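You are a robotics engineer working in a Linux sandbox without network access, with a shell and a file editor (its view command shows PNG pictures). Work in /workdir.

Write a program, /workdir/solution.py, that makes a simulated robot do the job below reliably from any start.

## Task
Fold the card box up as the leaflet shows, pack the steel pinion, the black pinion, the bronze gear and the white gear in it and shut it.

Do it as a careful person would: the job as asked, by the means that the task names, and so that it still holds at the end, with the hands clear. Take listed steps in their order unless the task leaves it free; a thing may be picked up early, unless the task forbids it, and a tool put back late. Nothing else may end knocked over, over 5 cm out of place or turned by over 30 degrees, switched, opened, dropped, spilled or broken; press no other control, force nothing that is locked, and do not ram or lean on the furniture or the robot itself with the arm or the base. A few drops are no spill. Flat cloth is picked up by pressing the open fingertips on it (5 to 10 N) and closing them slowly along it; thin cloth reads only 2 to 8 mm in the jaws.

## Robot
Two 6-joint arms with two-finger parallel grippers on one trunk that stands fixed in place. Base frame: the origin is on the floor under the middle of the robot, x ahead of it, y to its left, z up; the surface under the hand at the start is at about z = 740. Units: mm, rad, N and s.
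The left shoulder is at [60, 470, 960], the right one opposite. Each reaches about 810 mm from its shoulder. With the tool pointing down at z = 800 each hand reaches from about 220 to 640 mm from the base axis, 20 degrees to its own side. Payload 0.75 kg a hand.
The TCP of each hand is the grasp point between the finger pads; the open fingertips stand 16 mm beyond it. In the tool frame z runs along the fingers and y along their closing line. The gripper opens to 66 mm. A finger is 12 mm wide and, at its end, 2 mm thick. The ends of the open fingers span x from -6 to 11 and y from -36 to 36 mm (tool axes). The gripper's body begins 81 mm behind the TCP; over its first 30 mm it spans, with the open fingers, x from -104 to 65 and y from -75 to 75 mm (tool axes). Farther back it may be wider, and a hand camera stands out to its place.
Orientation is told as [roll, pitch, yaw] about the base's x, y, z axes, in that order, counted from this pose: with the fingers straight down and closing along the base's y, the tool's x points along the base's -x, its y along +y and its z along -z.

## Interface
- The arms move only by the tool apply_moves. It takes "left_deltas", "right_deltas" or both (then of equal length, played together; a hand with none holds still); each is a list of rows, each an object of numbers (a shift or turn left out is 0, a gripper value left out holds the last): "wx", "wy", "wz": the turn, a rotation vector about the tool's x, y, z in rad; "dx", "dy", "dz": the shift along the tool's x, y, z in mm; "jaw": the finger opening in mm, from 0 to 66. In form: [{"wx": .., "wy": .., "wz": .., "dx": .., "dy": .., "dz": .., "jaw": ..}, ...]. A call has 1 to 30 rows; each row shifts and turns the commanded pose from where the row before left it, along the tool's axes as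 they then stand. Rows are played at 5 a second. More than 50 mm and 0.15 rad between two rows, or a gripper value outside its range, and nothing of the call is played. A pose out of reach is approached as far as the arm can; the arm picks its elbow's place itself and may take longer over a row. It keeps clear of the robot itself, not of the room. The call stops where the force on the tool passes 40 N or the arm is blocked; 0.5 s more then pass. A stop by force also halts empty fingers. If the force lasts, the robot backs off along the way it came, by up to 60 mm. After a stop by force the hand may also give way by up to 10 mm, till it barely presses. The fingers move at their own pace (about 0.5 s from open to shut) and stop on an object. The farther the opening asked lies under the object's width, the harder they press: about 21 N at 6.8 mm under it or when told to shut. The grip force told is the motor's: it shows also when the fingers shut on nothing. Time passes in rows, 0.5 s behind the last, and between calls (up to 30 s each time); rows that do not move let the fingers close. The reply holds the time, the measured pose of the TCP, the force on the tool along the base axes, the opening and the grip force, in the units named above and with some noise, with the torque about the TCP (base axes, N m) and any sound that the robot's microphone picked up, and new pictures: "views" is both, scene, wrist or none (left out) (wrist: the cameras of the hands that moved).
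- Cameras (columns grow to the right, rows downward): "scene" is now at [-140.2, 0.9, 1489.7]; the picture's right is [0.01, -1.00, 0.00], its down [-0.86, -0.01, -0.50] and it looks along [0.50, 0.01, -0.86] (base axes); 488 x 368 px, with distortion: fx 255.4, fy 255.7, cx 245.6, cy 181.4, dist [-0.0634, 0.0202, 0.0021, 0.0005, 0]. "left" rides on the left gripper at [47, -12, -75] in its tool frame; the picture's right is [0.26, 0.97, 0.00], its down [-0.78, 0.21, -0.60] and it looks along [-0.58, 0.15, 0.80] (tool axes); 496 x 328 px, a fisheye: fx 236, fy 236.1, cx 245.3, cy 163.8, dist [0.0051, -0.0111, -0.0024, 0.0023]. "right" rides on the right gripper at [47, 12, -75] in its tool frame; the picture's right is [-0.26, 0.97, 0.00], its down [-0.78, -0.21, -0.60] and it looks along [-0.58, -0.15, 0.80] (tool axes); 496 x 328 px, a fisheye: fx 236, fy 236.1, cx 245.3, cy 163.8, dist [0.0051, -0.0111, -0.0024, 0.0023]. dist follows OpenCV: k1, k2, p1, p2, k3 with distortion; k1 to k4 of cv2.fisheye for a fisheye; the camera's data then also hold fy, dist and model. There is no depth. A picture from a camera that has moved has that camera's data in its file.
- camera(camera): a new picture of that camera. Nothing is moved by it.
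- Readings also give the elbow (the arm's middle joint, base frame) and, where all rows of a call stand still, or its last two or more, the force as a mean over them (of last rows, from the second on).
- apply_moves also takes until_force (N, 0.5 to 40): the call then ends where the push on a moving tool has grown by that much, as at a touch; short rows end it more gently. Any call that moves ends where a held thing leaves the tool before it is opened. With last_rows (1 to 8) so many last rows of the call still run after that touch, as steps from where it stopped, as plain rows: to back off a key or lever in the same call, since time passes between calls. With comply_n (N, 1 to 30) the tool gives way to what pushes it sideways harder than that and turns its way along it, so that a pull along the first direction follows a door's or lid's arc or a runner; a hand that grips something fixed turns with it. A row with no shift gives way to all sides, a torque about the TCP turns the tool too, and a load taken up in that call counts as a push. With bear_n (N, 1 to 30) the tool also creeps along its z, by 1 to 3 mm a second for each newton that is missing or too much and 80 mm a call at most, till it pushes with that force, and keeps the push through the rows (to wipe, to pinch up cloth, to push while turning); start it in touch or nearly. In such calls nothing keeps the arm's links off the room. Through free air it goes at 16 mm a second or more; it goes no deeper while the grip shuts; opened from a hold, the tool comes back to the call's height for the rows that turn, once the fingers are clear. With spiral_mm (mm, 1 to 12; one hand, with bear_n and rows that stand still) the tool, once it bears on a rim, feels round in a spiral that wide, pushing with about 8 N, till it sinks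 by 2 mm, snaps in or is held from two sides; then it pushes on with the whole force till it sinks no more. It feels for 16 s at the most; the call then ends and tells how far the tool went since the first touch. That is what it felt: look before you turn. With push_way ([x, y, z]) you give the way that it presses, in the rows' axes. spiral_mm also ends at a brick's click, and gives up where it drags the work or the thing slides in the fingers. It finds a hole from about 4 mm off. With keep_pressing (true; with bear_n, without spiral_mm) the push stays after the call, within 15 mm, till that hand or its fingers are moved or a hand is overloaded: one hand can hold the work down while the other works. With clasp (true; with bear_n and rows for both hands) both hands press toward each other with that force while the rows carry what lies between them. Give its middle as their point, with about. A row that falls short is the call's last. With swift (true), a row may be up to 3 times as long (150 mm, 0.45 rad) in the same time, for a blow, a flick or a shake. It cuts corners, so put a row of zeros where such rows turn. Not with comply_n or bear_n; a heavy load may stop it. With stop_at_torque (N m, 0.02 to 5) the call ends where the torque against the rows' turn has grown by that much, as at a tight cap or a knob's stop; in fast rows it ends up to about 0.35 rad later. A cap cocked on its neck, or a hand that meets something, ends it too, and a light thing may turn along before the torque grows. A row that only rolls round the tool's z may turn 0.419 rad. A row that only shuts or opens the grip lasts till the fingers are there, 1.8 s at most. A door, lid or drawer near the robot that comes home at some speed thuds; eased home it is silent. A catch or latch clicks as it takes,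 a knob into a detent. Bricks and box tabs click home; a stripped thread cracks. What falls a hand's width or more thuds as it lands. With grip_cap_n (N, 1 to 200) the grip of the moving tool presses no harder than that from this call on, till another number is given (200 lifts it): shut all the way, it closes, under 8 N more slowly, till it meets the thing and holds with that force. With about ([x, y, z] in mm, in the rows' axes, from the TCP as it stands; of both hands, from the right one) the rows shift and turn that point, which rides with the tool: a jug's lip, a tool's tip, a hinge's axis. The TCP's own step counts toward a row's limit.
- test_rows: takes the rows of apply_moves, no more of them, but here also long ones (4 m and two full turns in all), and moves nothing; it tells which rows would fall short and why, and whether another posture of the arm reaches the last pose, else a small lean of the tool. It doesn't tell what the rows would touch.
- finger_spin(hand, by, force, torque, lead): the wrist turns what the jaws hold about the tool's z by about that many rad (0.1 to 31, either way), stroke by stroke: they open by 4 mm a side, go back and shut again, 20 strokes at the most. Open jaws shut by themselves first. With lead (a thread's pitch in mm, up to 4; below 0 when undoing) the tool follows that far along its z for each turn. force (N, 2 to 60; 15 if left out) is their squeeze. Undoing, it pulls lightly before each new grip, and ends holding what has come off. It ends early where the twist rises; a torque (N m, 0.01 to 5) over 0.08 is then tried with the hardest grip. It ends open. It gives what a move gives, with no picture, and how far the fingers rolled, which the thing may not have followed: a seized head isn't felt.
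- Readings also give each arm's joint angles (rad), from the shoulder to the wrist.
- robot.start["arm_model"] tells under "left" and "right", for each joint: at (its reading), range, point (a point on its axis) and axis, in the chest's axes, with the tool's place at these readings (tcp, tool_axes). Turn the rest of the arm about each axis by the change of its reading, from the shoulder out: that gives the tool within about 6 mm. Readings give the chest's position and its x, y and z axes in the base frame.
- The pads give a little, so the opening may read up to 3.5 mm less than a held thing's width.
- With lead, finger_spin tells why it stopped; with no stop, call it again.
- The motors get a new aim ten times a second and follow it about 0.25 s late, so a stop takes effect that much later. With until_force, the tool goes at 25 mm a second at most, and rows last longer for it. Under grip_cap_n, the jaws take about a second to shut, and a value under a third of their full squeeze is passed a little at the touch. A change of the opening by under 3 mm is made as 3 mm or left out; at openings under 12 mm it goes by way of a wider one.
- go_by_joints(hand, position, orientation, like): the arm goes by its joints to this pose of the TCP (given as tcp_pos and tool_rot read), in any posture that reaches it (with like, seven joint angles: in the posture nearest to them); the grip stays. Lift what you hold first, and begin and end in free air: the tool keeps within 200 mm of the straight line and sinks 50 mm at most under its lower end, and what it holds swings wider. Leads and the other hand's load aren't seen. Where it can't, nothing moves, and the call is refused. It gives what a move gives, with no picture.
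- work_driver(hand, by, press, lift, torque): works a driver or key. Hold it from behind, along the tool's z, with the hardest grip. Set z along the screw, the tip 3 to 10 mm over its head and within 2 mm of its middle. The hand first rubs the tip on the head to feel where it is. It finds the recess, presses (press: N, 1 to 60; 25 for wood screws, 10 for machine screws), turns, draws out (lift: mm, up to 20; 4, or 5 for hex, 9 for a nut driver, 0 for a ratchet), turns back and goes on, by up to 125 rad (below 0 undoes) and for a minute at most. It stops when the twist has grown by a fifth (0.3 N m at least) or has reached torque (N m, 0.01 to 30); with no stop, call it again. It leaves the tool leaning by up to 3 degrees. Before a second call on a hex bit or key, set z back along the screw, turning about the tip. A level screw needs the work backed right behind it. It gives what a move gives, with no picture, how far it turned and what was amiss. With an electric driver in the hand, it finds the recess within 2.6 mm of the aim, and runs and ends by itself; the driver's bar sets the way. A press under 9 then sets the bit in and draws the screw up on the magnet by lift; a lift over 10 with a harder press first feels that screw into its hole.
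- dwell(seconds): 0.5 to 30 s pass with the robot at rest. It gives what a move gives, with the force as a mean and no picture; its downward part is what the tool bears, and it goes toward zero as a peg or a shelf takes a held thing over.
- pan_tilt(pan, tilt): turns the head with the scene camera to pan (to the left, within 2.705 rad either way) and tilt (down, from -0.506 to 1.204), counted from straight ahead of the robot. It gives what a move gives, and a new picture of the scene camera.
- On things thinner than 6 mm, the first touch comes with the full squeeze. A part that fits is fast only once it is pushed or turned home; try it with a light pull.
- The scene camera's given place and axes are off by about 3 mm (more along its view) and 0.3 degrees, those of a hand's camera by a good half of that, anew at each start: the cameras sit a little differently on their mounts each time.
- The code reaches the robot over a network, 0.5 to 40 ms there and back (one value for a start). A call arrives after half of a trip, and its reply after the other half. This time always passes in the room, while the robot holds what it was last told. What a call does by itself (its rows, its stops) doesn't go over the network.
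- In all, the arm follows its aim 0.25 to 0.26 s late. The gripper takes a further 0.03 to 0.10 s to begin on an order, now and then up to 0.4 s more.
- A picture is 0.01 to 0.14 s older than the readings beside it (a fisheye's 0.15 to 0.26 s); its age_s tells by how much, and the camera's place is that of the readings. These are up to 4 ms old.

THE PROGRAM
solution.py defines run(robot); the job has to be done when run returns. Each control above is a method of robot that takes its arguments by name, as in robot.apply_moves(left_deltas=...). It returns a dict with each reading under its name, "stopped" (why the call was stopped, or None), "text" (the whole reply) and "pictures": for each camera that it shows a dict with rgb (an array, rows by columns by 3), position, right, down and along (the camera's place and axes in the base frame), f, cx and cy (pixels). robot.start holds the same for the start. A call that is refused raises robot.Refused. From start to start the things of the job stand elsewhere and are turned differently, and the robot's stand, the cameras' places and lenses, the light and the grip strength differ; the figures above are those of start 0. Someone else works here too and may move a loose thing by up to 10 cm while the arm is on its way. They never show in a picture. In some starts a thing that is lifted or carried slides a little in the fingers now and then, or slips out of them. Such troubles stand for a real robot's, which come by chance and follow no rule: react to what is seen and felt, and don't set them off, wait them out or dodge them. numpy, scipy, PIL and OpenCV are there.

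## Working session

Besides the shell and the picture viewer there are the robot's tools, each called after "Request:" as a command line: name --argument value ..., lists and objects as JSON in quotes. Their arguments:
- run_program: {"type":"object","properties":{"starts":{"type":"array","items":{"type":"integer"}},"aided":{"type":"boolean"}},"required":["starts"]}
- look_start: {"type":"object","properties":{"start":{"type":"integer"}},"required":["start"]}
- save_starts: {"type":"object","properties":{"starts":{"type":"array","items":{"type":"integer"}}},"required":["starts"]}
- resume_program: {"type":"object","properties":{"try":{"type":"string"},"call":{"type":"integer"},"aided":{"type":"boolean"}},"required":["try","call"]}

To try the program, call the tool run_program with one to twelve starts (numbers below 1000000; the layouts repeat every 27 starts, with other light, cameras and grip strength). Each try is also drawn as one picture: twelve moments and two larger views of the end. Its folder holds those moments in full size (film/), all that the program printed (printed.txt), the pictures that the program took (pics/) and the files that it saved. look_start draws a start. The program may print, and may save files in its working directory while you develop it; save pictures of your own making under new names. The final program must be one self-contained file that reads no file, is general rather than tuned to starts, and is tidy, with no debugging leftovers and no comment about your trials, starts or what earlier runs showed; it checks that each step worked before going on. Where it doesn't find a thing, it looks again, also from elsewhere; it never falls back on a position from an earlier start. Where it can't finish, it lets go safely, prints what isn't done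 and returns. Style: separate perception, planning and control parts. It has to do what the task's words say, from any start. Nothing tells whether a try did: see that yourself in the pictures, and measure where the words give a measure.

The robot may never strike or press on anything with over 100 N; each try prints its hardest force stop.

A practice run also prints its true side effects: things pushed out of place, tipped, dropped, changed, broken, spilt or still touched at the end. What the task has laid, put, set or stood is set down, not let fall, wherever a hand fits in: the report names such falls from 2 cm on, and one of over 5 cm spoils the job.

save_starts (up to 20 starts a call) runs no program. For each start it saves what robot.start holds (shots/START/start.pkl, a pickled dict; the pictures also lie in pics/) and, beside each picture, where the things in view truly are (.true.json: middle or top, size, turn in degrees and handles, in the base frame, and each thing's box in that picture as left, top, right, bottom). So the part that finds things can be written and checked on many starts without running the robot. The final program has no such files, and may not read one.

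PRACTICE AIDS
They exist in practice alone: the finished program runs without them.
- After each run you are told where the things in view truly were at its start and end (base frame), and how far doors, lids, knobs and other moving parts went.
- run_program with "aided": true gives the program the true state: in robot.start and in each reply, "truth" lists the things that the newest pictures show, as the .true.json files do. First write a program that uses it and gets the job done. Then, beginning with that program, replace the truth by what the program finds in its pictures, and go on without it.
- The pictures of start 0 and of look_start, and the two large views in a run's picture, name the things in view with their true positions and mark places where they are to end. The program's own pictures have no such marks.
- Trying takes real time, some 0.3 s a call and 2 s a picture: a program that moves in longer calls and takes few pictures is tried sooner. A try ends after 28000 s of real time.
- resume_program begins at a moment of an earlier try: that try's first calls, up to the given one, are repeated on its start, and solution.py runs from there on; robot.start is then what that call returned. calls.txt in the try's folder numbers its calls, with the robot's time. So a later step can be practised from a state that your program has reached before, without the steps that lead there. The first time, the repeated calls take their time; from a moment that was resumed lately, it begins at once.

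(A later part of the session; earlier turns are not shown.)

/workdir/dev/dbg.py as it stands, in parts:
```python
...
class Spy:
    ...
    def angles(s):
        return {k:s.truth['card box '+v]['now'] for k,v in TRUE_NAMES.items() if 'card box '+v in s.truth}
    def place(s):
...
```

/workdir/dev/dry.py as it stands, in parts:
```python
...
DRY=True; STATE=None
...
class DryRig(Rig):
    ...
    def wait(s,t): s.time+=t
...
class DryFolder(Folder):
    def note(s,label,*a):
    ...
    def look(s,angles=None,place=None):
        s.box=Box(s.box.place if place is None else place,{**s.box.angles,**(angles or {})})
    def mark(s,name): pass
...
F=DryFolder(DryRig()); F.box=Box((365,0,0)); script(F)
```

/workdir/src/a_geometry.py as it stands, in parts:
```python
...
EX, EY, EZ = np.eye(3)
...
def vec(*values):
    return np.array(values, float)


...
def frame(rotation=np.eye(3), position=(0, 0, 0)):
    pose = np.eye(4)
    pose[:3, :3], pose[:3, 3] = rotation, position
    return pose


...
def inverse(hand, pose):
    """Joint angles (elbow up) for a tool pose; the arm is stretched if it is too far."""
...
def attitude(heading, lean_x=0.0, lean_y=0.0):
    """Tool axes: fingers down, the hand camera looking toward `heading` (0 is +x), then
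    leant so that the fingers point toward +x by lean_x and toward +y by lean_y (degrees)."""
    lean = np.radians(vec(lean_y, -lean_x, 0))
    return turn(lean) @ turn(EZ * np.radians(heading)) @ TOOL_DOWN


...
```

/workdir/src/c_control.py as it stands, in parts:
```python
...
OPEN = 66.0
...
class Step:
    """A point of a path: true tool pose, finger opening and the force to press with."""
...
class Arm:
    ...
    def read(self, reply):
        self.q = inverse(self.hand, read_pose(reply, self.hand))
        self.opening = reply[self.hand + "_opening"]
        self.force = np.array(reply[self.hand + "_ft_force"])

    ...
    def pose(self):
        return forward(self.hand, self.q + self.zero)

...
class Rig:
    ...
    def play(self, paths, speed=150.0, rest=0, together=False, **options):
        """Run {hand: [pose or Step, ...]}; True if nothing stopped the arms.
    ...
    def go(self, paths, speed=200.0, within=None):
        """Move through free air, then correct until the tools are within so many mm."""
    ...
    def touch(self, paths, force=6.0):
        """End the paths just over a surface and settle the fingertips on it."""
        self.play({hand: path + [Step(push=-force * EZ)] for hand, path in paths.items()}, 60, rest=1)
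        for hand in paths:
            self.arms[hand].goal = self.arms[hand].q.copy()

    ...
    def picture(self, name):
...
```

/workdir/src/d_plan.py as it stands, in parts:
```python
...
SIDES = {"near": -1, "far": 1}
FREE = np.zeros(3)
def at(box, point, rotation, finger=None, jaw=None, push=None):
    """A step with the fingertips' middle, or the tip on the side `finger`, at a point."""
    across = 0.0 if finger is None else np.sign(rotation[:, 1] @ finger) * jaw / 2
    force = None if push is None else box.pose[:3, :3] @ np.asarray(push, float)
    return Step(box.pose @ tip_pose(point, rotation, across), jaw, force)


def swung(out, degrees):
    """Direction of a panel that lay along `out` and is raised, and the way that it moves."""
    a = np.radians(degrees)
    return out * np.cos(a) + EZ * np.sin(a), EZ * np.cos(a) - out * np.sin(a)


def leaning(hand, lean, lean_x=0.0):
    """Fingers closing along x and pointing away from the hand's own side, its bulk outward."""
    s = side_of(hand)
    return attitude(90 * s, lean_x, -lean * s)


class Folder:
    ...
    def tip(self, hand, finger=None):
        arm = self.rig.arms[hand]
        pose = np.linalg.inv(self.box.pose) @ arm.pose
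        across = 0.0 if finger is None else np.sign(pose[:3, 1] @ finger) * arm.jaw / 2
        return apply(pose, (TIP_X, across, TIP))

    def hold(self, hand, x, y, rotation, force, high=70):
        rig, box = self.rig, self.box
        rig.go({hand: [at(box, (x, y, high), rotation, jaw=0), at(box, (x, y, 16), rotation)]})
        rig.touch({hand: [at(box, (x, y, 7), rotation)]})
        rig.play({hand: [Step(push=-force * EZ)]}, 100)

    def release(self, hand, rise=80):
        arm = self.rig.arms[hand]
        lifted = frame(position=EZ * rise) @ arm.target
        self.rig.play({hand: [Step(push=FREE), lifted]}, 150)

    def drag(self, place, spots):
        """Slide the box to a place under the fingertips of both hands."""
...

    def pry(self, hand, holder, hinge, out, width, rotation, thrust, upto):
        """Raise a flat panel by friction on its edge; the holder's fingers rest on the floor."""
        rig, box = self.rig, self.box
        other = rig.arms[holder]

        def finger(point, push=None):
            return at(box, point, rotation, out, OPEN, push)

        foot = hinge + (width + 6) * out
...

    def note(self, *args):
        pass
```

```bash
cd /workdir && cat build.py dev/dbg.py dev/dry.py dev/e1.py dev/e2.py
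```

```text
#!/usr/bin/env python3
# build.py [exp.py [state.pkl]] : concatenates src (+ dev helpers and an experiment) into solution.py
import sys,glob,base64,pickle
s=''.join(open(f).read() for f in sorted(glob.glob('/workdir/src/*.py')))
if len(sys.argv)>1:
    s+='\n\n'+open('/workdir/dev/dbg.py').read()
    if len(sys.argv)>2:
        b=open(sys.argv[2],'rb').read(); s+='\nSTATE=%r\n'%base64.b64encode(b); print('resume at call',pickle.loads(b)['n'])
    else: s+='\nSTATE=None\n'
    s+=open(sys.argv[1]).read()
compile(s,'solution.py','exec'); open('/workdir/solution.py','w').write(s)
# ---- dev helpers
import pickle, json, os, time
np.set_printoptions(precision=1, suppress=True, linewidth=200)
TRUE_NAMES={'front':'front wall','rim':'wall top','inner':'inner wall','back':'back wall','lid':'lid','flap':'lid flap','far side':'right side','near side':'left side','far wing':'right lid wing','near wing':'left lid wing','far back ear':'right back ear','near back ear':'left back ear','far front ear':'right front ear','near front ear':'left front ear'}
SHORT={'front':'Fr','rim':'Rim','inner':'In','back':'Bk','lid':'Lid','flap':'Fl','far side':'fS','near side':'nS','far wing':'fW','near wing':'nW','far back ear':'fB','near back ear':'nB','far front ear':'fF','near front ear':'nF'}
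STRICT=True
class Spy:
    """counts calls and keeps the truth"""
    def __init__(s, robot, n=0):
        s.r=robot; s.n=n; s.start=robot.start; s.Refused=robot.Refused; s.truth={}; s.fresh=set(); s.note(robot.start)
    def note(s, r):
        if 'truth' in r:
            s.fresh=set()
            for t in r['truth']: s.truth[t['name']]=t; s.fresh.add(t['name'])
    def __getattr__(s, name):
        f=getattr(s.r,name)
        def g(**k):
            r=f(**k); s.n+=1; s.note(r)
            if name!='camera':
                extra=[l for l in r['text'].split('\n') if not l.startswith(('t:','left_','right_','chest','head','left joints','right joints','truth'))]
                extra=[l for l in extra if not l.startswith('stops so far')]
                if extra: print('   [call %d]'%s.n, ' | '.join(extra)[:300])
                if STRICT and 'out of reach' in r['text']: raise SystemError('out of reach')
            return r
        return g
    def angles(s):
        return {k:s.truth['card box '+v]['now'] for k,v in TRUE_NAMES.items() if 'card box '+v in s.truth}
    def place(s):
        t=s.truth['card box']; c=np.array(t['centre'][:2]); yaw=np.radians(t['yaw'])
        A=[(0,0)];B=[c]
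        for n,p in (('front wall',(0,-81.5)),('back wall',(0,81.5)),('left side',(-81.5,0)),('right side',(81.5,0))):
            if 'card box '+n in s.fresh: A.append(p); B.append(s.truth['card box '+n]['pivot'][:2])
        if len(A)>2:
            A=np.array(A,float);B=np.array(B,float);a,b=A-A.mean(0),B-B.mean(0); yaw=np.arctan2((a[:,0]*b[:,1]-a[:,1]*b[:,0]).sum(),(a*b).sum())
            c=B.mean(0)-turn(EZ*yaw)[:2,:2]@A.mean(0)
        return vec(*c,yaw)
    def line(s):
        if 'card box' not in s.truth: return ''
        t=s.truth['card box']; p=s.place()
        return 'box(%.0f,%.0f,%.0f|%.1f t%s) '%(p[0],p[1],t['centre'][2],np.degrees(p[2]),t.get('tilt'))+' '.join('%s%s=%.0f'%('' if 'card box '+TRUE_NAMES[k] in s.fresh else '~',SHORT[k],v) for k,v in s.angles().items() if abs(v)>=1)
def save_state(rig, name, **more):
    pickle.dump(dict(n=rig.robot.n, arms={h:dict(a.__dict__) for h,a in rig.arms.items()}, truth=rig.robot.truth, **more), open('state_%s.pkl'%name,'wb'))
    print('== state',name,'at call',rig.robot.n)
def load_state(robot):
    import base64
    st=pickle.loads(base64.b64decode(STATE))
    spy=Spy(robot,st['n']); spy.truth={**st['truth'],**spy.truth}; rig=Rig(spy)
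    for h,a in rig.arms.items(): a.__dict__.update(st['arms'][h])
    return rig,st
def tell(rig, label, box=None, hands=HANDS, across=0):
    o=''
    for h in hands:
        a=rig.arms[h]; inv=np.linalg.inv(box.pose) if box is not None else np.eye(4)
        t=apply(inv@a.pose,(TIP_X,across,TIP)); g=apply(inv@a.target,(TIP_X,across,TIP))
        o+=' %s tip%s err%s F%s j%.0f'%(h[0].upper(),t,t-g,a.force.round(),a.opening)
    print('#%d'%rig.robot.n,label,o,rig.robot.line())

def cal0(rig):
    rig.arms['right'].zero=vec(2.76,-0.28,0.45,-7.08,-2.3,-8.82)/100; rig.arms['left'].zero=vec(-0.03,1.44,-2.6,-3.41,4.43,2.43)/100
def tbox(rig): return Box(rig.robot.place(), rig.robot.angles())

def hand_cloud(jaw):
    P=[]
    def box(x0,x1,y0,y1,z0,z1,s=8):
        g=[np.linspace(a,b,max(2,int(abs(b-a)/s)+1)) for a,b in((x0,x1),(y0,y1),(z0,z1))]
        G=np.stack(np.meshgrid(*g,indexing='ij'),-1); m=np.zeros(G.shape[:3],bool); m[[0,-1]]=1; m[:,[0,-1]]=1; m[:,:,[0,-1]]=1; P.append(G[m])
    for z in np.linspace(16,-75,24):
        x0=np.interp(-z,[-16,52],[0,-30]); x1=np.interp(-z,[-16,52],[9,28]); yi=np.interp(-z,[-16,55],[0,5]); yo=np.interp(-z,[-16,30,55],[2,21,25])
        for s in (1,-1): box(x0,x1,s*(jaw/2+yi),s*(jaw/2+yo),z,z,6)
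    box(-30,20,-76,76,-75,-125); box(-104,-45,-25,25,-88,-132); box(38,62,-25,25,-71,-92); box(-35,35,-35,35,-125,-230); box(-70,-30,-20,20,-110,-140)
    return np.vstack(P)
def hand_gap(A,ja,Bp,jb):
    from scipy.spatial import cKDTree
    return cKDTree(apply(A,hand_cloud(ja))).query(apply(Bp,hand_cloud(jb)))[0].min()
DRY=False
class TrueFolder(Folder):
    def note(s,label,hand=None,finger=None):
        o=''
        if hand:
            a=s.rig.arms[hand]; e=s.box.pose[:3,:3].T@(apply(a.pose,EZ*TIP)-apply(a.target,EZ*TIP)); o='%s%s e%s F%s j%.0f'%(hand[0].upper(),s.tip(hand,finger).round(),e.round(),a.force.round(),a.opening)
        print('#%d'%s.rig.robot.n,label,o.replace('. ',' ').replace('.]',']'),s.rig.robot.line())
    def look(s,angles=None,place=None):
        s.rig.picture('scene'); s.box=tbox(s.rig)
    def mark(s,name): save_state(s.rig,name)
def run(robot):
    if STATE: rig,st=load_state(robot)
    else: rig=Rig(Spy(robot)); cal0(rig)
    F=TrueFolder(rig); F.box=tbox(rig)
    try: script(F)
    finally:
        for n in ('scene','left','right'): rig.picture(n)
        F.note('end'); F.mark('end')
# offline kinematic dry run: python3 dev/dry.py dev/eX.py  (experiment defines script(F))
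import sys,glob,pickle
exec(''.join(open(f).read() for f in sorted(glob.glob('/workdir/src/*.py')))); exec(open('/workdir/dev/dbg.py').read())
from scipy.spatial import cKDTree
DRY=True; STATE=None
def arm_cloud(h,q,jaw):
    T=forward(h,q); C=hand_cloud(round(jaw/4)*4); P=apply(T,C); w=T[:3,3]-200*T[:3,2]
    r=turn(EZ*-side_of(h)*q[0])@turn(EY*q[1]); e=shoulder(h)+r@vec(59.5,0,300)
    u=unit(e-w); a=unit(np.cross(u,EZ)); b=np.cross(u,a)
    F=np.array([w+u*s+32*(a*np.cos(t)+b*np.sin(t)) for s in np.arange(0,300,15) for t in np.arange(8)*np.pi/4])
    return np.vstack([P,F]),np.r_[C[:,2],np.full(len(F),-300)]
import functools; hand_cloud=functools.lru_cache(None)(hand_cloud)
def panel_gap(box,P):
    out={}; Fr=box.panel_frames()
    for n,(_,_,_,o) in PANELS.items():
        L=apply(np.linalg.inv(box.pose@Fr[n]),P); o=np.array(o); lo,hi=np.r_[o.min(0),0],np.r_[o.max(0),CARD]
        out[n]=np.linalg.norm(np.maximum(0,np.maximum(lo-L,L-hi)),axis=1)
    return out
class DryRig(Rig):
    def __init__(s):
        super().__init__(type('R',(),dict(start=pickle.load(open('/workdir/shots/0/start.pkl','rb')),n=0))()); s.log=[]; s.time=0
        for a in s.arms.values():
            def aim_for(q,push,a=a,f=a.aim_for):
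                r=f(q,push); a.q=q.copy(); a.opening=a.jaw; a.trace=getattr(a,'trace',[])+[(q.copy(),a.jaw)]; return r
            a.aim_for=aim_for
    def _send(s,rows,options):
        n=max(len(getattr(s.arms[h],'trace',[])) for h in rows); s.time+=len(next(iter(rows.values())))/5+0.6
        for k in range(n): s.log.append({h:(a.trace[k] if h in rows else (a.q,a.jaw)) for h,a in s.arms.items()})
        for a in s.arms.values(): a.trace=[]
        s.reply=dict(stopped=None,text=''); return True
    def wait(s,t): s.time+=t
    def picture(s,n): return None
class DryFolder(Folder):
    def note(s,label,*a):
        rig=s.rig; hh=pl=tb=999; reach=0; near={}; q4=[9,0]; roll=0
        for row in rig.log:
            C={h:arm_cloud(h,*row[h]) for h in HANDS}
            hh=min(hh,cKDTree(C['left'][0]).query(C['right'][0],distance_upper_bound=100)[0].min())
            for h,(P,z) in C.items():
                pl=min(pl,np.maximum(P[:,0]-165,P[:,2]-845).min()); tb=min(tb,P[z<-30,2].min()-740); q=row[h][0]
                T=forward(h,q); reach=max(reach,np.linalg.norm(T[:3,3]-200*T[:3,2]-shoulder(h))); q4=[min(q4[0],q[4]),max(q4[1],q[4])]; roll=max(roll,abs(q[3]),abs(q[5]))
                for n,d in panel_gap(s.box,P).items():
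                    for part,m in (('tip',z>-20),('body',z<=-20)):
                        if d[m].min()<(6 if part=='tip' else 12): k=h[0]+part+':'+SHORT.get(n,n); near[k]=min(near.get(k,99),d[m].min())
        if rig.log: print('%-10s t%3.0f hands %3.0f plate %3.0f table %3.0f reach %3.0f q4 %.1f-%.1f roll %.1f'%(label,rig.time,min(hh,100),pl,tb,reach,*q4,roll),' '.join('%s=%.0f'%kv for kv in near.items()))
        rig.log=[]
    def look(s,angles=None,place=None):
        s.box=Box(s.box.place if place is None else place,{**s.box.angles,**(angles or {})})
    def mark(s,name): pass
exec(open(sys.argv[1]).read())
F=DryFolder(DryRig()); F.box=Box((365,0,0)); script(F)
def shift(F,x,y,h):
    F.hold('left',0,14,h,6,20)
    F.rig.play({'left':[frame(position=vec(x,y,0)-vec(*F.box.place[:2],0))@F.rig.arms['left'].target]},60,rest=1)
    F.release('left',20); F.look(place=(x,y,0))
def script(F):
    rig=F.rig
    rig.go({'right':[at(F.box,(-20,-180,120),leaning('right',20))]})
    h=leaning('left',26)
    shift(F,388,0,h); F.mark('placed')
    F.hold('left',0,16,h,7,20); F.note('hold','left')
    F.fold_side('near'); F.release('left',20); F.look({'near side':82}); F.mark('near')
    rig.go({'right':[at(F.box,(0,-110,110),leaning('right',22))]}); F.note('via')
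    shift(F,355,0,h)
    F.hold('left',0,16,h,7,20); F.note('hold','left')
    F.fold_side('far'); F.release('left',20);  F.look({'far side':82}); F.mark('far')
    if not DRY: assert F.box.angles['far side']>70 and F.box.angles['near side']>70
    rig.go({'right':[at(F.box,(0,-160,110),leaning('right',20))]}); F.note('via')
    F.hold('left',0,50,leaning('left',20),20,20); F.note('hold','left')
    F.fold_ear('near',-1); F.look({'near front ear':93})
    F.fold_ear('far',-1); F.look({'far front ear':93}); F.mark('fears')
def script(F):
    rig=F.rig; note=F.note
    if not DRY: F.note=lambda l,*a: note(l,*a) if l in ('lifted','end') else None
    for x,y,s,lx,ly,hl,N in ((408,45,-1,15,10,33,16),(408,45,-1,15,10,33,12),(408,60,-1,12,10,33,16),(408,30,-1,18,10,33,16),(408,45,-1,15,10,33,9),(354,-80,1,15,21,28,16),(354,-80,1,15,21,28,10),(354,-70,1,12,21,28,16)):
        h=leaning('left',hl); r=attitude(90,-lx*s,ly)
        F.drag(vec(x,y,0),{'left':(0,200),'right':(0,-60)}); F.look(); F.note('drag')
        rig.go({'right':[at(F.box,(s*60,-130,100),attitude(0,0,10)),at(F.box,(s*60,-130,100),r)]}); F.note('via')
        F.hold('left',0,16,h,7); out=s*EX; print(x,y,s,lx,ly,N,F.box.place[:2],np.degrees(F.box.place[2]).round(1),end=' ')
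        F.pry('right','left',81.5*out-8*EY,out,53.5,r,N,22)
        F.release('left',70); F.release('right',60); rig.go({'left':[at(F.box,(0,200,100),h)],'right':[at(F.box,(0,-130,100),attitude(0,0,10))]}); F.look()
        if DRY and s>0: break
```

Request:
resume_program --try "019_start0" --call 7 --aided true

```text
start 0: the program ran to its end; ended at 293 s after 168 calls; force stops 0; side effects: none; picture: runs/024_start0/film.png
truly, at the start (base frame, mm): card box middle [381.0, 28.0, 741.0], turned 0.0 degrees; steel pinion middle [606.0, 103.0, 749.0], turned -39.0 degrees; card box inside top [381.0, 29.0, 743.0], turned 0.0 degrees; black pinion middle [591.0, 231.0, 749.0], turned 88.0 degrees; bronze gear middle [583.0, 299.0, 749.0], turned -73.0 degrees; white gear middle [583.0, -101.0, 749.0], turned 9.0 degrees; card box front wall middle [380.0, -81.0, 741.0], turned to -0.0 degrees (shut 90.0, open 0.0); card box wall top middle [380.0, -110.0, 741.0], turned to -0.0 degrees (shut 90.0, open 0.0); card box inner wall middle [380.0, -140.0, 741.0], turned to -0.0 degrees (shut 90.0, open 0.0); card box left front ear middle [272.0, -79.0, 741.0], turned to -0.0 degrees (shut 90.0, open 0.0); card box left side middle [273.0, 29.0, 741.0], turned to -0.0 degrees (shut 90.0, open 0.0); card box right front ear middle [488.0, -81.0, 741.0], turned to -0.0 degrees (shut 90.0, open 0.0); card box lid middle [383.0, 239.0, 741.0], turned to 0.0 degrees (shut 90.0, open 0.0); card box back wall middle [382.0, 136.0, 741.0], turned to -0.0 degrees (shut 90.0, open 0.0); card box right side middle [489.0, 27.0, 741.0], turned to -0.0 degrees (shut 90.0, open 0.0); card box left lid wing middle [285.0, 243.0, 741.0], turned to 0.0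 degrees (shut 90.0, open 0.0)
truly, at the end (base frame, mm): card box middle [359.0, -70.0, 741.0], turned 0.0 degrees; steel pinion middle [606.0, 103.0, 749.0], turned -39.0 degrees; card box inside top [359.0, -69.0, 743.0], turned 0.0 degrees; black pinion middle [591.0, 231.0, 749.0], turned 88.0 degrees; bronze gear middle [583.0, 299.0, 749.0], turned -73.0 degrees; white gear middle [583.0, -101.0, 749.0], turned 9.0 degrees; card box lid middle [359.0, 141.0, 742.0], turned to -0.0 degrees (shut 90.0, open 0.0); card box wall top middle [359.0, -208.0, 742.0], turned to 0.0 degrees (shut 90.0, open 0.0); card box front wall middle [359.0, -179.0, 742.0], turned to 0.1 degrees (shut 90.0, open 0.0); card box inner wall middle [359.0, -238.0, 742.0], turned to -0.0 degrees (shut 90.0, open 0.0); card box left lid wing middle [262.0, 144.0, 742.0], turned to 0.2 degrees (shut 90.0, open 0.0); card box lid flap middle [360.0, 239.0, 742.0], turned to 0.2 degrees (shut 90.0, open 0.0); card box right lid wing middle [457.0, 144.0, 742.0], turned to 0.2 degrees (shut 90.0, open 0.0); card box back wall middle [359.0, 38.0, 742.0], turned to 0.0 degrees (shut 90.0, open 0.0); card box right front ear middle [467.0, -178.0, 742.0], turned to 0.4 degrees (shut 90.0, open 0.0); card box left front ear middle [251.0, -178.0, 742.0], turned to 0.4 degrees (shut 90.0, open 0.0)
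truly, parts that move: card box front wall turns from 90 (shut) to 0 (open) degrees: -0 at the start, -0 to 0.4 on the way, 0.1 at the end; card box wall top turns from 90 (shut) to 0 (open) degrees: -0 at the start, -0 to -0 on the way, 0 at the end; card box inner wall turns from 90 (shut) to 0 (open) degrees: -0 at the start, -0 to -0 on the way, -0 at the end; card box left front ear turns from 90 (shut) to 0 (open) degrees: -0 at the start, -0 to 0.4 on the way, 0.4 at the end; card box left side turns from 90 (shut) to 0 (open) degrees: -0 at the start, -0 to 8.8 on the way, 0.2 at the end; card box right front ear turns from 90 (shut) to 0 (open) degrees: -0 at the start, -0 to 0.4 on the way, 0.4 at the end; card box lid turns from 90 (shut) to 0 (open) degrees: 0 at the start, -0.2 to 0 on the way, -0 at the end; card box back wall turns from 90 (shut) to 0 (open) degrees: -0 at the start, -0 to 0.2 on the way, 0 at the end
408 45 -1 15 10 16 [407.   42.7] 0.0 #24 lifted R[-110  -16   21] e[ 26 -11  -2] F[-1 -0 -6] j66 box(407,43,741|3.2 t0) 
408 45 -1 15 10 12 [408.7  44.7] 1.1 #46 lifted R[-137  -10   13] e[  0  -3 -10] F[-9 -0 -8] j66 box(406,46,741|2.5 t0) nS=9
408 60 -1 12 10 16 [410.7  61.7] 1.1 #66 lifted R[-104  -16   23] e[ 31 -12   1] F[ 2  6 -6] j66 box(413,64,741|3.2 t0) 
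408 30 -1 18 10 16 [406.9  32.3] 0.6 #86 lifted R[-107  -17   22] e[ 28 -11  -0] F[ 0  1 -6] j66 box(409,34,741|2.8 t0) 
408 45 -1 15 10 9 [410.   44.3] 0.7 #105 lifted R[-121  -12   22] e[16 -5 -1] F[-0 -2 -6] j66 box(407,46,741|1.6 t0) 
354 -80 1 15 21 16 [359. -63.] 0.0 #128 lifted R[134 -16  16] e[-1 -6 -6] F[31 11 -6] j66 box(361,-66,741|-1.9 t0) fS=14
354 -80 1 15 21 10 [354.4 -78.2] -0.2 #148 lifted R[140  -8  17] e[ 2 -3 -5] F[26 10 -7] j66 box(361,-80,741|-0.5 t0) fS=14
354 -70 1 12 21 16 [355.6 -70.4] 0.3 #167 lifted R[136  -9  19] e[ 1 -2 -3] F[30  9 -5] j66 box(360,-71,741|0.0 t0) fS=17
#175 end  box(359,-70,741|0.0 t0) ~fS=2
== state end at call 175
```

```bash
cd /workdir && cat > dev/e2.py <<'EOF'
def script(F):
    rig=F.rig; note=F.note
    if not DRY: F.note=lambda l,*a: note(l,*a) if l in ('lifted','end') else None
    for x,y,s,lx,ly,hd,hl,N in ((408,45,-1,15,10,105,33,16),(408,45,-1,8,10,105,33,12),(408,45,-1,15,0,90,33,16),(408,45,-1,15,10,112,33,12),(408,45,-1,8,15,105,33,16),(354,-80,1,15,21,100,28,16),(354,-80,1,15,21,78,28,12)):
        h=leaning('left',hl); r=attitude(hd,-lx*s,ly)
        F.drag(vec(x,y,0),{'left':(0,200),'right':(0,-60)}); F.look(); F.note('drag')
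        rig.go({'right':[at(F.box,(s*60,-130,100),attitude(0,0,10)),at(F.box,(s*60,-130,100),r)]}); F.note('via')
        F.hold('left',0,16,h,7); out=s*EX; print(s,lx,ly,hd,N,end=' ')
        F.pry('right','left',81.5*out-8*EY,out,53.5,r,N,22)
        F.release('left',70); F.release('right',60); rig.go({'left':[at(F.box,(0,200,100),h)],'right':[at(F.box,(0,-130,100),attitude(0,0,10))]}); F.look()
EOF
python3 dev/dry.py dev/e2.py | grep -E "lifted|touched" | cut -c1-150
```

```text
-1 15 10 105 16 touched    t 21 hands  22 plate  19 table  33 reach 519 q4 0.6-0.9 roll 1.8 ltip:floor=2 rtip:nS=5
lifted     t 28 hands  20 plate  20 table  33 reach 517 q4 0.5-0.8 roll 1.5 ltip:floor=2 rtip:nS=4
-1 8 10 105 12 touched    t 56 hands  18 plate  33 table  33 reach 529 q4 0.6-1.0 roll 1.8 ltip:floor=2 rtip:nS=5
lifted     t 63 hands  16 plate  35 table  33 reach 527 q4 0.5-0.9 roll 1.5 ltip:floor=2 rtip:nS=4
-1 15 0 90 16 touched    t 91 hands  27 plate  26 table  33 reach 547 q4 0.6-1.2 roll 1.8 ltip:floor=2
lifted     t 97 hands  21 plate  27 table  33 reach 545 q4 0.5-1.1 roll 1.5 ltip:floor=2 rtip:nS=5
-1 15 10 112 12 touched    t126 hands  18 plate  16 table  33 reach 522 q4 0.6-0.9 roll 1.8 ltip:floor=2 rtip:nS=5
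lifted     t132 hands  12 plate  18 table  33 reach 520 q4 0.5-0.8 roll 1.5 ltip:floor=2 rtip:nS=4
-1 8 15 105 16 touched    t161 hands  25 plate  33 table  33 reach 512 q4 0.6-0.9 roll 1.8 ltip:floor=2 rtip:nS=4
lifted     t167 hands  19 plate  35 table  33 reach 510 q4 0.5-0.7 roll 1.5 ltip:floor=2 rtip:nS=4
1 15 21 100 16 touched    t197 hands  38 plate 113 table  37 reach 551 q4 0.6-1.3 roll 2.3 ltip:floor=2 rtip:fS=6
lifted     t204 hands  32 plate 124 table  37 reach 547 q4 0.6-1.2 roll 2.2 ltip:floor=2 rtip:fS=5
1 15 21 78 12 touched    t232 hands  33 plate 113 table  37 reach 560 q4 0.6-1.3 roll 2.3 ltip:floor=2 rtip:fS=4
lifted     t238 hands  33 plate 124 table  37 reach 556 q4 0.6-1.2 roll 2.2 ltip:floor=2 rtip:fS=4
```

```bash
cd /workdir && ./build.py dev/e2.py runs/019_start0/state_placed.pkl
```

```text
resume at call 7
```

Request:
resume_program --try "019_start0" --call 7 --aided true

```text
start 0: the program ran to its end; ended at 270 s after 158 calls; force stops 0; side effects: none; picture: runs/025_start0/film.png
truly, at the start (base frame, mm): card box middle [381.0, 28.0, 741.0], turned 0.0 degrees; steel pinion middle [606.0, 103.0, 749.0], turned -39.0 degrees; card box inside top [381.0, 29.0, 743.0], turned 0.0 degrees; black pinion middle [591.0, 231.0, 749.0], turned 88.0 degrees; bronze gear middle [583.0, 299.0, 749.0], turned -73.0 degrees; white gear middle [583.0, -101.0, 749.0], turned 9.0 degrees; card box front wall middle [380.0, -81.0, 741.0], turned to -0.0 degrees (shut 90.0, open 0.0); card box wall top middle [380.0, -110.0, 741.0], turned to -0.0 degrees (shut 90.0, open 0.0); card box inner wall middle [380.0, -140.0, 741.0], turned to -0.0 degrees (shut 90.0, open 0.0); card box left front ear middle [272.0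, -79.0, 741.0], turned to -0.0 degrees (shut 90.0, open 0.0); card box left side middle [273.0, 29.0, 741.0], turned to -0.0 degrees (shut 90.0, open 0.0); card box right front ear middle [488.0, -81.0, 741.0], turned to -0.0 degrees (shut 90.0, open 0.0); card box lid middle [383.0, 239.0, 741.0], turned to 0.0 degrees (shut 90.0, open 0.0); card box back wall middle [382.0, 136.0, 741.0], turned to -0.0 degrees (shut 90.0, open 0.0); card box right side middle [489.0, 27.0, 741.0], turned to -0.0 degrees (shut 90.0, open 0.0); card box left lid wing middle [285.0, 243.0, 741.0], turned to 0.0 degrees (shut 90.0, open 0.0)
truly, at the end (base frame, mm): card box middle [357.0, -77.0, 741.0], turned -1.0 degrees; steel pinion middle [606.0, 103.0, 749.0], turned -39.0 degrees; card box inside top [357.0, -76.0, 743.0], turned -1.0 degrees; black pinion middle [591.0, 231.0, 749.0], turned 88.0 degrees; bronze gear middle [583.0, 299.0, 749.0], turned -73.0 degrees; white gear middle [583.0, -101.0, 749.0], turned 9.0 degrees; card box lid middle [360.0, 134.0, 742.0], turned to -0.0 degrees (shut 90.0, open 0.0); card box wall top middle [355.0, -215.0, 742.0], turned to -0.0 degrees (shut 90.0, open 0.0); card box front wall middle [355.0, -186.0, 742.0], turned to 0.4 degrees (shut 90.0, open 0.0); card box inner wall middle [354.0, -245.0, 742.0], turned to -0.0 degrees (shut 90.0, open 0.0); card box left lid wing middle [263.0, 139.0, 742.0], turned to 0.2 degrees (shut 90.0, open 0.0); card box lid flap middle [362.0, 232.0, 742.0], turned to 0.1 degrees (shut 90.0, open 0.0); card box right lid wing middle [458.0, 136.0, 742.0], turned to 0.2 degrees (shut 90.0, open 0.0); card box back wall middle [359.0, 31.0, 742.0], turned to 0.0 degrees (shut 90.0, open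 0.0); card box right front ear middle [463.0, -186.0, 742.0], turned to 0.3 degrees (shut 90.0, open 0.0); card box left front ear middle [247.0, -183.0, 742.0], turned to 0.0 degrees (shut 90.0, open 0.0)
truly, parts that move: card box front wall turns from 90 (shut) to 0 (open) degrees: -0 at the start, -0 to 0.4 on the way, 0.4 at the end; card box wall top turns from 90 (shut) to 0 (open) degrees: -0 at the start, -0 to -0 on the way, -0 at the end; card box inner wall turns from 90 (shut) to 0 (open) degrees: -0 at the start, -0 to -0 on the way, -0 at the end; card box left front ear turns from 90 (shut) to 0 (open) degrees: -0 at the start, -0 to -0 on the way, 0 at the end; card box left side turns from 90 (shut) to 0 (open) degrees: -0 at the start, -0 to 11 on the way, 0.4 at the end; card box right front ear turns from 90 (shut) to 0 (open) degrees: -0 at the start, -0 to 0.3 on the way, 0.3 at the end; card box lid turns from 90 (shut) to 0 (open) degrees: 0 at the start, -0.2 to 0 on the way, -0 at the end; card box back wall turns from 90 (shut) to 0 (open) degrees: -0 at the start, -0 to 0.2 on the way, 0 at the end
-1 15 10 105 16 #23 lifted R[-131  -19   10] e[  6  -9 -13] F[-11   1  -8] j66 box(409,45,741|5.1 t0) nS=6
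-1 8 10 105 12 #46 lifted R[-132  -12   13] e[  4  -6 -10] F[-10  -1  -9] j66 box(411,47,741|4.4 t0) nS=11
-1 15 0 90 16 #68 lifted R[-109  -19   24] e[ 28 -13   1] F[-0  0 -7] j66 box(404,47,741|3.0 t0) 
-1 15 10 112 12 #91 lifted R[-134  -17   10] e[  4  -7 -13] F[-10  -2  -9] j66 box(407,50,741|4.6 t0) nS=7
-1 8 15 105 16 #113 lifted R[-130  -20   14] e[  8 -10  -9] F[-11  -1  -9] j66 box(412,53,741|7.0 t0) nS=11
1 15 21 100 16 #134 lifted R[112  -5   6] e[-26   4 -14] F[12  8 -4] j66 box(372,-66,741|1.1 t0) 
1 15 21 78 12 #157 lifted R[133 -13  19] e[-1 -4 -3] F[28 11 -6] j66 box(357,-79,741|-0.7 t0) fS=17
#165 end  box(357,-77,741|-0.7 t0) ~fS=2
== state end at call 165
```

```bash
cd /workdir
python3 - <<'EOF'
import re
s=open('/workdir/src/d_plan.py').read()
i=s.index('    def pry(self'); j=s.index('    def note(self')
new='''    def pry(self, hand, holder, hinge, out, width, rotation, upto, thrust=12):
        """Raise a flat panel by friction on its edge; the holder's fingers rest on the floor."""
        rig, box = self.rig, self.box
        other = rig.arms[holder]

        def finger(point, push=None):
            return at(box, point, rotation, out, OPEN, push)

        def on_edge(rise):
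            angle = np.degrees(np.arcsin(min(rise / width, 1)))
            along, way = swung(out, angle)
            return finger(hinge + (width - 1.5) * along, min(angle / 5, 5) * way - thrust * along)

        foot = hinge + (width + 6) * out
        rig.go({hand: [finger(foot + 70 * EZ), finger(foot + 15 * EZ)]}, within=2)
        rig.touch({hand: [finger(foot + 6 * EZ)]}, 6)
        self.note("touched", hand, out)
        way = box.pose[:3, :3] @ out
        rig.play({holder: [Step(frame(position=11 * way) @ other.target, push=4 * way - 7 * EZ)]}, 30, rest=1)
        other.goal = other.q.copy()
        hinge = self.tip(hand, out) - width * out
        self.note("met", holder)
        rig.play({hand: [on_edge(0)],
                  holder: [Step(push=0.75 * thrust * way - (12 + thrust) * EZ)]}, 50, rest=1)
        self.note("braced", hand, out)
        top = width * np.sin(np.radians(upto))
        rises = [0.7, 1.4, 1.4, 1.4, 2.2, 3, 4, 5, 6.5, 8, 10, *np.arange(13, top + 1, 3)]
        rig.play({hand: [on_edge(rise) for rise in rises]}, 50, rest=1)
        self.note("lifted", hand, out)
        short = top - (self.tip(hand, out) - hinge)[2]
        if short > 2:
            rig.play({hand: [frame(position=short * EZ) @ rig.arms[hand].target]}, 20)
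        rig.wait(3)
        self.note("raised", hand, out)
        top = self.tip(hand, out)
        rig.play({hand: [finger(top, FREE), finger(hinge + (width + 10) * out + (top - hinge) * EZ)],
                  holder: [Step(push=-20 * EZ)]}, 100)
        other.goal = other.q.copy()
        self.note("dropped", hand, out)
        return hinge

    def fold_side(self, name, rotation):
        rig, out = self.rig, EX * SIDES[name]
        hinge = self.pry("right", "left", 81.5 * out - 8 * EY, out, 53.5, rotation, 48)
        hinge = hinge - 35 * EY

        def finger(point, push=None, jaw=OPEN):
            return at(self.box, point, rotation, out, jaw, push)

        sweep = [finger(hinge + 63 * out + 6 * EZ)]
        for a in range(20, 90, 10):
            along, way = swung(out, a)
            sweep.append(finger(hinge + 53.5 * along - 12 * EZ, -7 * out if a < 50 else 4 * way,
                                np.interp(a, (50, 90), (OPEN, 30))))
        for a in range(90, 141, 10):
            along, way = swung(out, a)
            sweep.append(finger(hinge + 42 * along - 1.5 * way, (4 if a < 140 else 7) * way, 26))
        rig.play({"right": sweep}, 70, rest=1)
        self.note("swept", "right", out)
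        rig.wait(6)
        self.note("held", "right", out)
        back = []
        for a in (125, 110, 95, 80, 70):
            along, way = swung(out, a)
            back.append(finger(hinge + 44 * along - 1.5 * way, FREE, np.interp(a, (80, 125), (50, 26))))
        rig.play({"right": back + [finger(hinge + 20 * out + 85 * EZ, jaw=50)]}, 150)
        self.note("left", "right", out)

    def fold_ear(self, name, end, rotation, upto=148):
        rig, box, out = self.rig, self.box, EX * SIDES[name]
        hand = "left" if end > 0 else "right"
        up, inward = swung(out, box.angles[name + " side"])
        hinge = 81.5 * out + 78.2 * end * EY + 1.5 * EZ

        def finger(angle, gap=9.0, high=34, force=0.0):
            a = np.radians(angle)
            along = end * EY * np.cos(a) + inward * np.sin(a)
            way = inward * np.cos(a) - end * EY * np.sin(a)
            return at(box, hinge + high * up + 36 * along - gap * way, rotation, jaw=0, push=force * way)

        rig.go({hand: [finger(0, 24, 85), finger(0, 24)]})
        self.note("beside", hand)
        rig.play({hand: [finger(a, force=2.5) for a in np.linspace(0, upto, 11)]}, 80, rest=1)
        self.note("swept", hand)
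        rig.wait(6)
        self.note("held", hand)
        rig.play({hand: [finger(a) for a in (130, 110, 90, 72)] + [finger(72, high=85)]}, 120)
        self.note("left", hand)

'''
open('/workdir/src/d_plan.py','w').write(s[:i]+new+s[j:])
EOF
cat > dev/e1.py <<'EOF'
def script(F):
    rig=F.rig
    for name,x,y,r,hl in (('near',408,45,attitude(105,10,13),33),('far',354,-80,attitude(78,-12,21),28)):
        h=leaning('left',hl); s=SIDES[name]
        F.drag(vec(x,y,0),{'left':(0,200),'right':(0,-60)}); F.look(); F.note('drag')
        rig.go({'right':[at(F.box,(s*60,-130,100),attitude(0,0,10)),at(F.box,(s*60,-130,100),r)]}); F.note('via')
        F.hold('left',0,16,h,7)
        F.fold_side(name,r)
        F.release('left',70); rig.go({'left':[at(F.box,(0,200,100),h)],'right':[at(F.box,(0,-130,100),attitude(0,0,10))]}); F.look({name+' side':81}); F.mark(name)
        if not DRY: assert F.box.angles[name+' side']>70
    F.drag(vec(380,0,0),{'left':(0,200),'right':(0,-60)}); F.look(); F.note('drag'); F.mark('sides')
EOF
python3 dev/dry.py dev/e1.py | cut -c1-170
```

```text
drag       t  8 hands 100 plate 133 table  41 reach 555 q4 0.8-1.6 roll 2.3 ltip:Lid=2 rtip:Fr=2 rtip:floor=2
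via        t 14 hands 100 plate  85 table 116 reach 550 q4 0.7-1.2 roll 2.1 
touched    t 21 hands  23 plate  29 table  33 reach 515 q4 0.6-0.9 roll 1.8 ltip:floor=2 rtip:nS=5
met        t 22 hands  23 plate  29 table  33 reach 511 q4 0.5-0.7 roll 1.5 ltip:floor=2 rtip:nS=5
braced     t 24 hands  22 plate  30 table  33 reach 512 q4 0.5-0.7 roll 1.5 ltip:floor=2 rtip:nS=3
lifted     t 29 hands  16 plate  31 table  33 reach 521 q4 0.5-0.8 roll 1.5 ltip:floor=2 rtip:nS=4
dropped    t 33 hands  16 plate  26 table  33 reach 521 q4 0.5-0.8 roll 1.5 ltip:floor=2
swept      t 37 hands  30 plate  22 table  33 reach 507 q4 0.5-0.8 roll 1.5 ltip:floor=2
left       t 45 hands  32 plate  60 table  33 reach 504 q4 0.5-0.8 roll 1.5 ltip:floor=2
drag       t 60 hands  33 plate  66 table  33 reach 557 q4 0.5-1.2 roll 2.3 ltip:Lid=2 ltip:Fl=2 rtip:floor=2
via        t 65 hands 100 plate 129 table 116 reach 448 q4 0.9-1.1 roll 2.1 
touched    t 72 hands  32 plate 113 table  37 reach 551 q4 0.6-1.2 roll 2.3 ltip:floor=2 rtip:fS=4
met        t 73 hands  29 plate 118 table  37 reach 548 q4 0.6-1.1 roll 2.2 ltip:floor=2 rtip:fS=4
braced     t 75 hands  28 plate 124 table  37 reach 548 q4 0.6-1.1 roll 2.2 ltip:floor=2 rtip:fS=3
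lifted     t 80 hands  18 plate 124 table  37 reach 547 q4 0.6-1.1 roll 2.2 ltip:floor=2 rtip:fS=4
dropped    t 84 hands  18 plate 124 table  37 reach 557 q4 0.6-1.2 roll 2.2 ltip:floor=2
swept      t 88 hands  34 plate 124 table  37 reach 552 q4 0.6-1.2 roll 2.2 ltip:floor=2
left       t 96 hands  35 plate 124 table  37 reach 527 q4 0.6-1.2 roll 2.2 ltip:floor=2
drag       t109 hands  38 plate 113 table  37 reach 528 q4 0.6-1.2 roll 2.3 ltip:floor=2 ltip:Bk=2 rtip:Fr=2 rtip:Rim=3 rtip:In=2 ltip:Lid=2 rtip:floor=2
```

```bash
cd /workdir && ./build.py dev/e1.py runs/019_start0/state_placed.pkl && cat dev/design.py && cat tmp/d1.py
```

```text
resume at call 7
import sys,glob,pickle,functools
exec(''.join(open(f).read() for f in sorted(glob.glob('/workdir/src/*.py')))); exec(open('/workdir/dev/dbg.py').read())
from scipy.spatial import cKDTree
hand_cloud=functools.lru_cache(None)(hand_cloud)
@functools.lru_cache(None)
def tree(j): return cKDTree(hand_cloud(j))
def gap(A,ja,B,jb): return min(80,tree(ja).query(apply(np.linalg.inv(A)@B,hand_cloud(jb)[::2]),distance_upper_bound=80)[0].min())
def stats(h,T,j):
    q=inverse(h,T); C=hand_cloud(j); P=apply(T,C)
    return dict(plate=np.maximum(P[:,0]-165,P[:,2]-845).min(),table=P[C[:,2]<-30,2].min()-740,reach=np.linalg.norm(T[:3,3]-200*T[:3,2]-shoulder(h)),q4=q[4],roll=max(abs(q[3]),abs(q[5])))
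def boxgap(box,T,j,skip=(),zmax=-20):
    C=hand_cloud(j); P=apply(T,C[C[:,2]<=zmax]); Fr=box.panel_frames(); m=99
    for n,(_,_,_,o) in PANELS.items():
        if n in skip: continue
        L=apply(np.linalg.inv(box.pose@Fr[n]),P); o=np.array(o); lo,hi=np.r_[o.min(0),0],np.r_[o.max(0),CARD]
        m=min(m,np.linalg.norm(np.maximum(0,np.maximum(lo-L,L-hi)),axis=1).min())
    return m
def summary(moments):
    """moments: list of {hand:(T,jaw)}"""
    S=[stats(h,*m[h]) for m in moments for h in m if h in HANDS]
    o=dict(gap=min([gap(*m['left'],*m['right']) for m in moments if 'left' in m and 'right' in m]+[80]),plate=min(s['plate'] for s in S),table=min(s['table'] for s in S),reach=max(s['reach'] for s in S),q4=min(s['q4'] for s in S),q4max=max(s['q4'] for s in S),roll=max(s['roll'] for s in S))
    o['box']=min([boxgap(m['box'],*m[h]) for m in moments if 'box' in m for h in m if h in HANDS]+[40])
    o['score']=min((o['gap']-10)/20,(o['plate']-5)/15,(o['table']-15)/15,(590-o['reach'])/25,(o['q4']-0.25)/0.25,(2.1-o['q4max'])/0.15,(3.0-o['roll'])/0.3,(o['box']-3)/8)
    return o
def show(o): return ' '.join('%s %.2f'%kv if abs(kv[1])<4 else '%s %.0f'%kv for kv in o.items())
def search(f,lo,hi,n=500,step=None,seed=0):
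    rng=np.random.default_rng(seed); lo,hi=np.array(lo,float),np.array(hi,float); best=None
    for i in range(n):
        x=lo+(hi-lo)*rng.random(len(lo)) if i<n//3 else np.clip(best[0]+(hi-lo)*rng.normal(size=len(lo))*rng.choice([0.03,0.1,0.2])*(rng.random(len(lo))<0.5),lo,hi)
        o=summary(f(*x))
        if best is None or o['score']>best[1]['score']: best=(x,o)
    return best[0].round(),show(best[1])
exec(open('/workdir/dev/design.py').read())
for s in (-1,1):
  for wh in (90,-90):
    for hh in (0,90,180,-90):
        def f(x,y,wl,hx,hy,px):
            b=Box((x,y,0)); out=s*EX; r=attitude(wh,-15*s,wl); H=(at(b,(px*s,16,5),attitude(hh,hx,-hy)).pose,0)
            return [dict(left=H,right=(at(b,p,r,out,j).pose,j)) for p,j in (((s*145,-45,5),66),((s*141,-8,3),66),((s*119,-8,42),66),((s*83,-45,45),30),((s*46,-45,32),26))]
        print(s,wh,hh,*search(f,[345,-80,10,-15,10,-10],[405,80,35,15,40,10],150))
```

Request:
resume_program --try "019_start0" --call 7 --aided true

```text
start 0: the program crashed; ended at 62 s after 27 calls; force stops 0; side effects: none; picture: runs/026_start0/film.png
truly, at the start (base frame, mm): card box middle [381.0, 28.0, 741.0], turned 0.0 degrees; steel pinion middle [606.0, 103.0, 749.0], turned -39.0 degrees; card box inside top [381.0, 29.0, 743.0], turned 0.0 degrees; black pinion middle [591.0, 231.0, 749.0], turned 88.0 degrees; bronze gear middle [583.0, 299.0, 749.0], turned -73.0 degrees; white gear middle [583.0, -101.0, 749.0], turned 9.0 degrees; card box front wall middle [380.0, -81.0, 741.0], turned to -0.0 degrees (shut 90.0, open 0.0); card box wall top middle [380.0, -110.0, 741.0], turned to -0.0 degrees (shut 90.0, open 0.0); card box inner wall middle [380.0, -140.0, 741.0], turned to -0.0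 degrees (shut 90.0, open 0.0); card box left front ear middle [272.0, -79.0, 741.0], turned to -0.0 degrees (shut 90.0, open 0.0); card box left side middle [273.0, 29.0, 741.0], turned to -0.0 degrees (shut 90.0, open 0.0); card box right front ear middle [488.0, -81.0, 741.0], turned to -0.0 degrees (shut 90.0, open 0.0); card box lid middle [383.0, 239.0, 741.0], turned to 0.0 degrees (shut 90.0, open 0.0); card box back wall middle [382.0, 136.0, 741.0], turned to -0.0 degrees (shut 90.0, open 0.0); card box right side middle [489.0, 27.0, 741.0], turned to -0.0 degrees (shut 90.0, open 0.0); card box left lid wing middle [285.0, 243.0, 741.0], turned to 0.0 degrees (shut 90.0, open 0.0)
truly, at the end (base frame, mm): card box middle [403.0, 44.0, 741.0], turned 3.0 degrees; steel pinion middle [606.0, 103.0, 749.0], turned -39.0 degrees; card box inside top [403.0, 45.0, 743.0], turned 3.0 degrees; black pinion middle [591.0, 231.0, 749.0], turned 88.0 degrees; bronze gear middle [583.0, 299.0, 749.0], turned -73.0 degrees; white gear middle [583.0, -101.0, 749.0], turned 9.0 degrees; card box lid middle [393.0, 255.0, 741.0], turned to 0.0 degrees (shut 90.0, open 0.0); card box wall top middle [409.0, -94.0, 742.0], turned to 0.0 degrees (shut 90.0, open 0.0); card box front wall middle [408.0, -64.0, 742.0], turned to 0.2 degrees (shut 90.0, open 0.0); card box inner wall middle [410.0, -124.0, 742.0], turned to -0.0 degrees (shut 90.0, open 0.0); card box right lid wing middle [491.0, 262.0, 742.0], turned to 0.1 degrees (shut 90.0, open 0.0); card box lid flap middle [389.0, 353.0, 742.0], turned to 0.1 degrees (shut 90.0, open 0.0); card box back wall middle [398.0, 152.0, 741.0], turned to -0.0 degrees (shut 90.0, open 0.0); card box left lid wing middle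 [296.0, 254.0, 742.0], turned to 0.1 degrees (shut 90.0, open 0.0); card box right front ear middle [515.0, -59.0, 742.0], turned to 0.3 degrees (shut 90.0, open 0.0); card box left front ear middle [300.0, -68.0, 742.0], turned to 0.0 degrees (shut 90.0, open 0.0)
truly, parts that move: card box front wall turns from 90 (shut) to 0 (open) degrees: -0 at the start, -0 to 0.2 on the way, 0.2 at the end; card box wall top turns from 90 (shut) to 0 (open) degrees: -0 at the start, -0 to -0 on the way, 0 at the end; card box inner wall turns from 90 (shut) to 0 (open) degrees: -0 at the start, -0 to -0 on the way, -0 at the end; card box left front ear turns from 90 (shut) to 0 (open) degrees: -0 at the start, -0 to -0 on the way, 0 at the end; card box left side turns from 90 (shut) to 0 (open) degrees: -0 at the start, -0 to 2.1 on the way, 2.1 at the end; card box right front ear turns from 90 (shut) to 0 (open) degrees: -0 at the start, -0 to 0.3 on the way, 0.3 at the end; card box lid turns from 90 (shut) to 0 (open) degrees: 0 at the start, -0.1 to 0 on the way, 0 at the end; card box back wall turns from 90 (shut) to 0 (open) degrees: -0 at the start, -0 to 0.1 on the way, -0 at the end
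#12 drag  box(407,43,742|0.4 t0) 
#13 via  box(407,43,742|0.4 t0) 
#19 touched R[-142   -8    5] e[0 0 0] F[-3 -7 12] j66 box(408,41,741|0.4 t0) 
#20 met L[-11  15   6] e[0 0 0] F[11 -5 -2] j0 box(401,42,741|0.2 t0) 
#21 braced R[-141   -8    5] e[ 0 -0  0] F[-10   3  -3] j66 box(402,43,741|0.7 t0) 
#22 lifted R[-103  -17   40] e[ 20 -10  -4] F[-2 -2 -6] j66 box(404,43,741|2.8 t0) nS=2
#24 raised R[-102  -17   44] e[ 21 -10  -3] F[ 2  4 -6] j66 box(403,43,741|2.6 t0) nS=2
#25 dropped R[-152  -10   43] e[ 0 -2 -2] F[ 7 15 -4] j66 box(403,43,741|2.6 t0) nS=2
#26 swept R[-52 -45  29] e[ 5 -2 -4] F[ -8 -10   3] j26 box(403,43,741|2.6 t0) nS=2
#27 held R[-51 -45  29] e[ 6 -2 -4] F[-3 -5  3] j26 box(403,43,741|2.6 t0) nS=2
#28 left R[-109  -42   89] e[-0  1 -0] F[ 0 -1 -7] j50 box(404,43,741|2.6 t0) nS=2
== state near at call 31
#34 end  box(403,44,741|2.5 t0) ~nS=2
== state end at call 34
Traceback (most recent call last):
  File "solution.py", line 685, in run
    try: script(F)
         ~~~~~~^^^
  File "solution.py", line 700, in script
    if not DRY: assert F.box.angles[name+' side']>70
                       ^^^^^^^^^^^^^^^^^^^^^^^^^^^^^
AssertionError
```

```bash
cd /workdir && cat > dev/e2.py <<'EOF'
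def script(F):
    rig=F.rig
    name,x,y,r,hl='near',408,45,attitude(105,10,13),33
    h=leaning('left',hl); s=SIDES[name]
    F.drag(vec(x,y,0),{'left':(0,200),'right':(0,-60)}); F.look()
    rig.go({'right':[at(F.box,(s*60,-130,100),attitude(0,0,10)),at(F.box,(s*60,-130,100),r)]})
    F.hold('left',0,16,h,7)
    box=F.box; hand,holder='right','left'; out=s*EX; hinge=81.5*out-8*EY; width=53.5; thrust=12; other=rig.arms[holder]; A=rig.arms[hand]
    def finger(point,push=None): return at(box,point,r,out,OPEN,push)
    def on_edge(rise):
        angle = np.degrees(np.arcsin(min(rise / width, 1))); along, way = swung(out, angle)
        return finger(hinge + (width - 1.5) * along, min(angle / 5, 5) * way - thrust * along)
    def tell(l,pic=False):
        if pic: rig.picture('right')
        t=rig.robot.truth; p=rig.robot.place()
        print(rig.robot.n,l,F.tip(hand,out),F.tip(holder),'F',A.force.round(),'dq',((inverse(hand,A.aim)-A.q)*1000).round(),'box %.1f %.1f %.1f'%(p[0],p[1],np.degrees(p[2])),'nS',t['card box left side']['now'],'card box left side' in rig.robot.fresh)
    foot = hinge + (width + 6) * out
    rig.go({hand: [finger(foot + 70 * EZ), finger(foot + 15 * EZ)]}, within=2)
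    rig.touch({hand: [finger(foot + 6 * EZ)]}, 6); tell('touched',1); F.mark('touched')
    way = box.pose[:3, :3] @ out
    rig.play({holder: [Step(frame(position=11 * way) @ other.target, push=4 * way - 7 * EZ)]}, 30, rest=1)
    other.goal = other.q.copy(); hinge = F.tip(hand, out) - width * out; tell('met',1)
    rig.play({hand: [on_edge(0)], holder: [Step(push=0.75 * thrust * way - (12 + thrust) * EZ)]}, 50, rest=1); tell('braced',1)
    for rise in [0.7, 1.4, 2.2, 3, 4, 5, 6.5, 8, 10,13]:
        rig.play({hand:[on_edge(rise)]},50); tell('rise %.1f'%rise,1)
EOF
./build.py dev/e2.py runs/019_start0/state_placed.pkl
```

```text
resume at call 7
```

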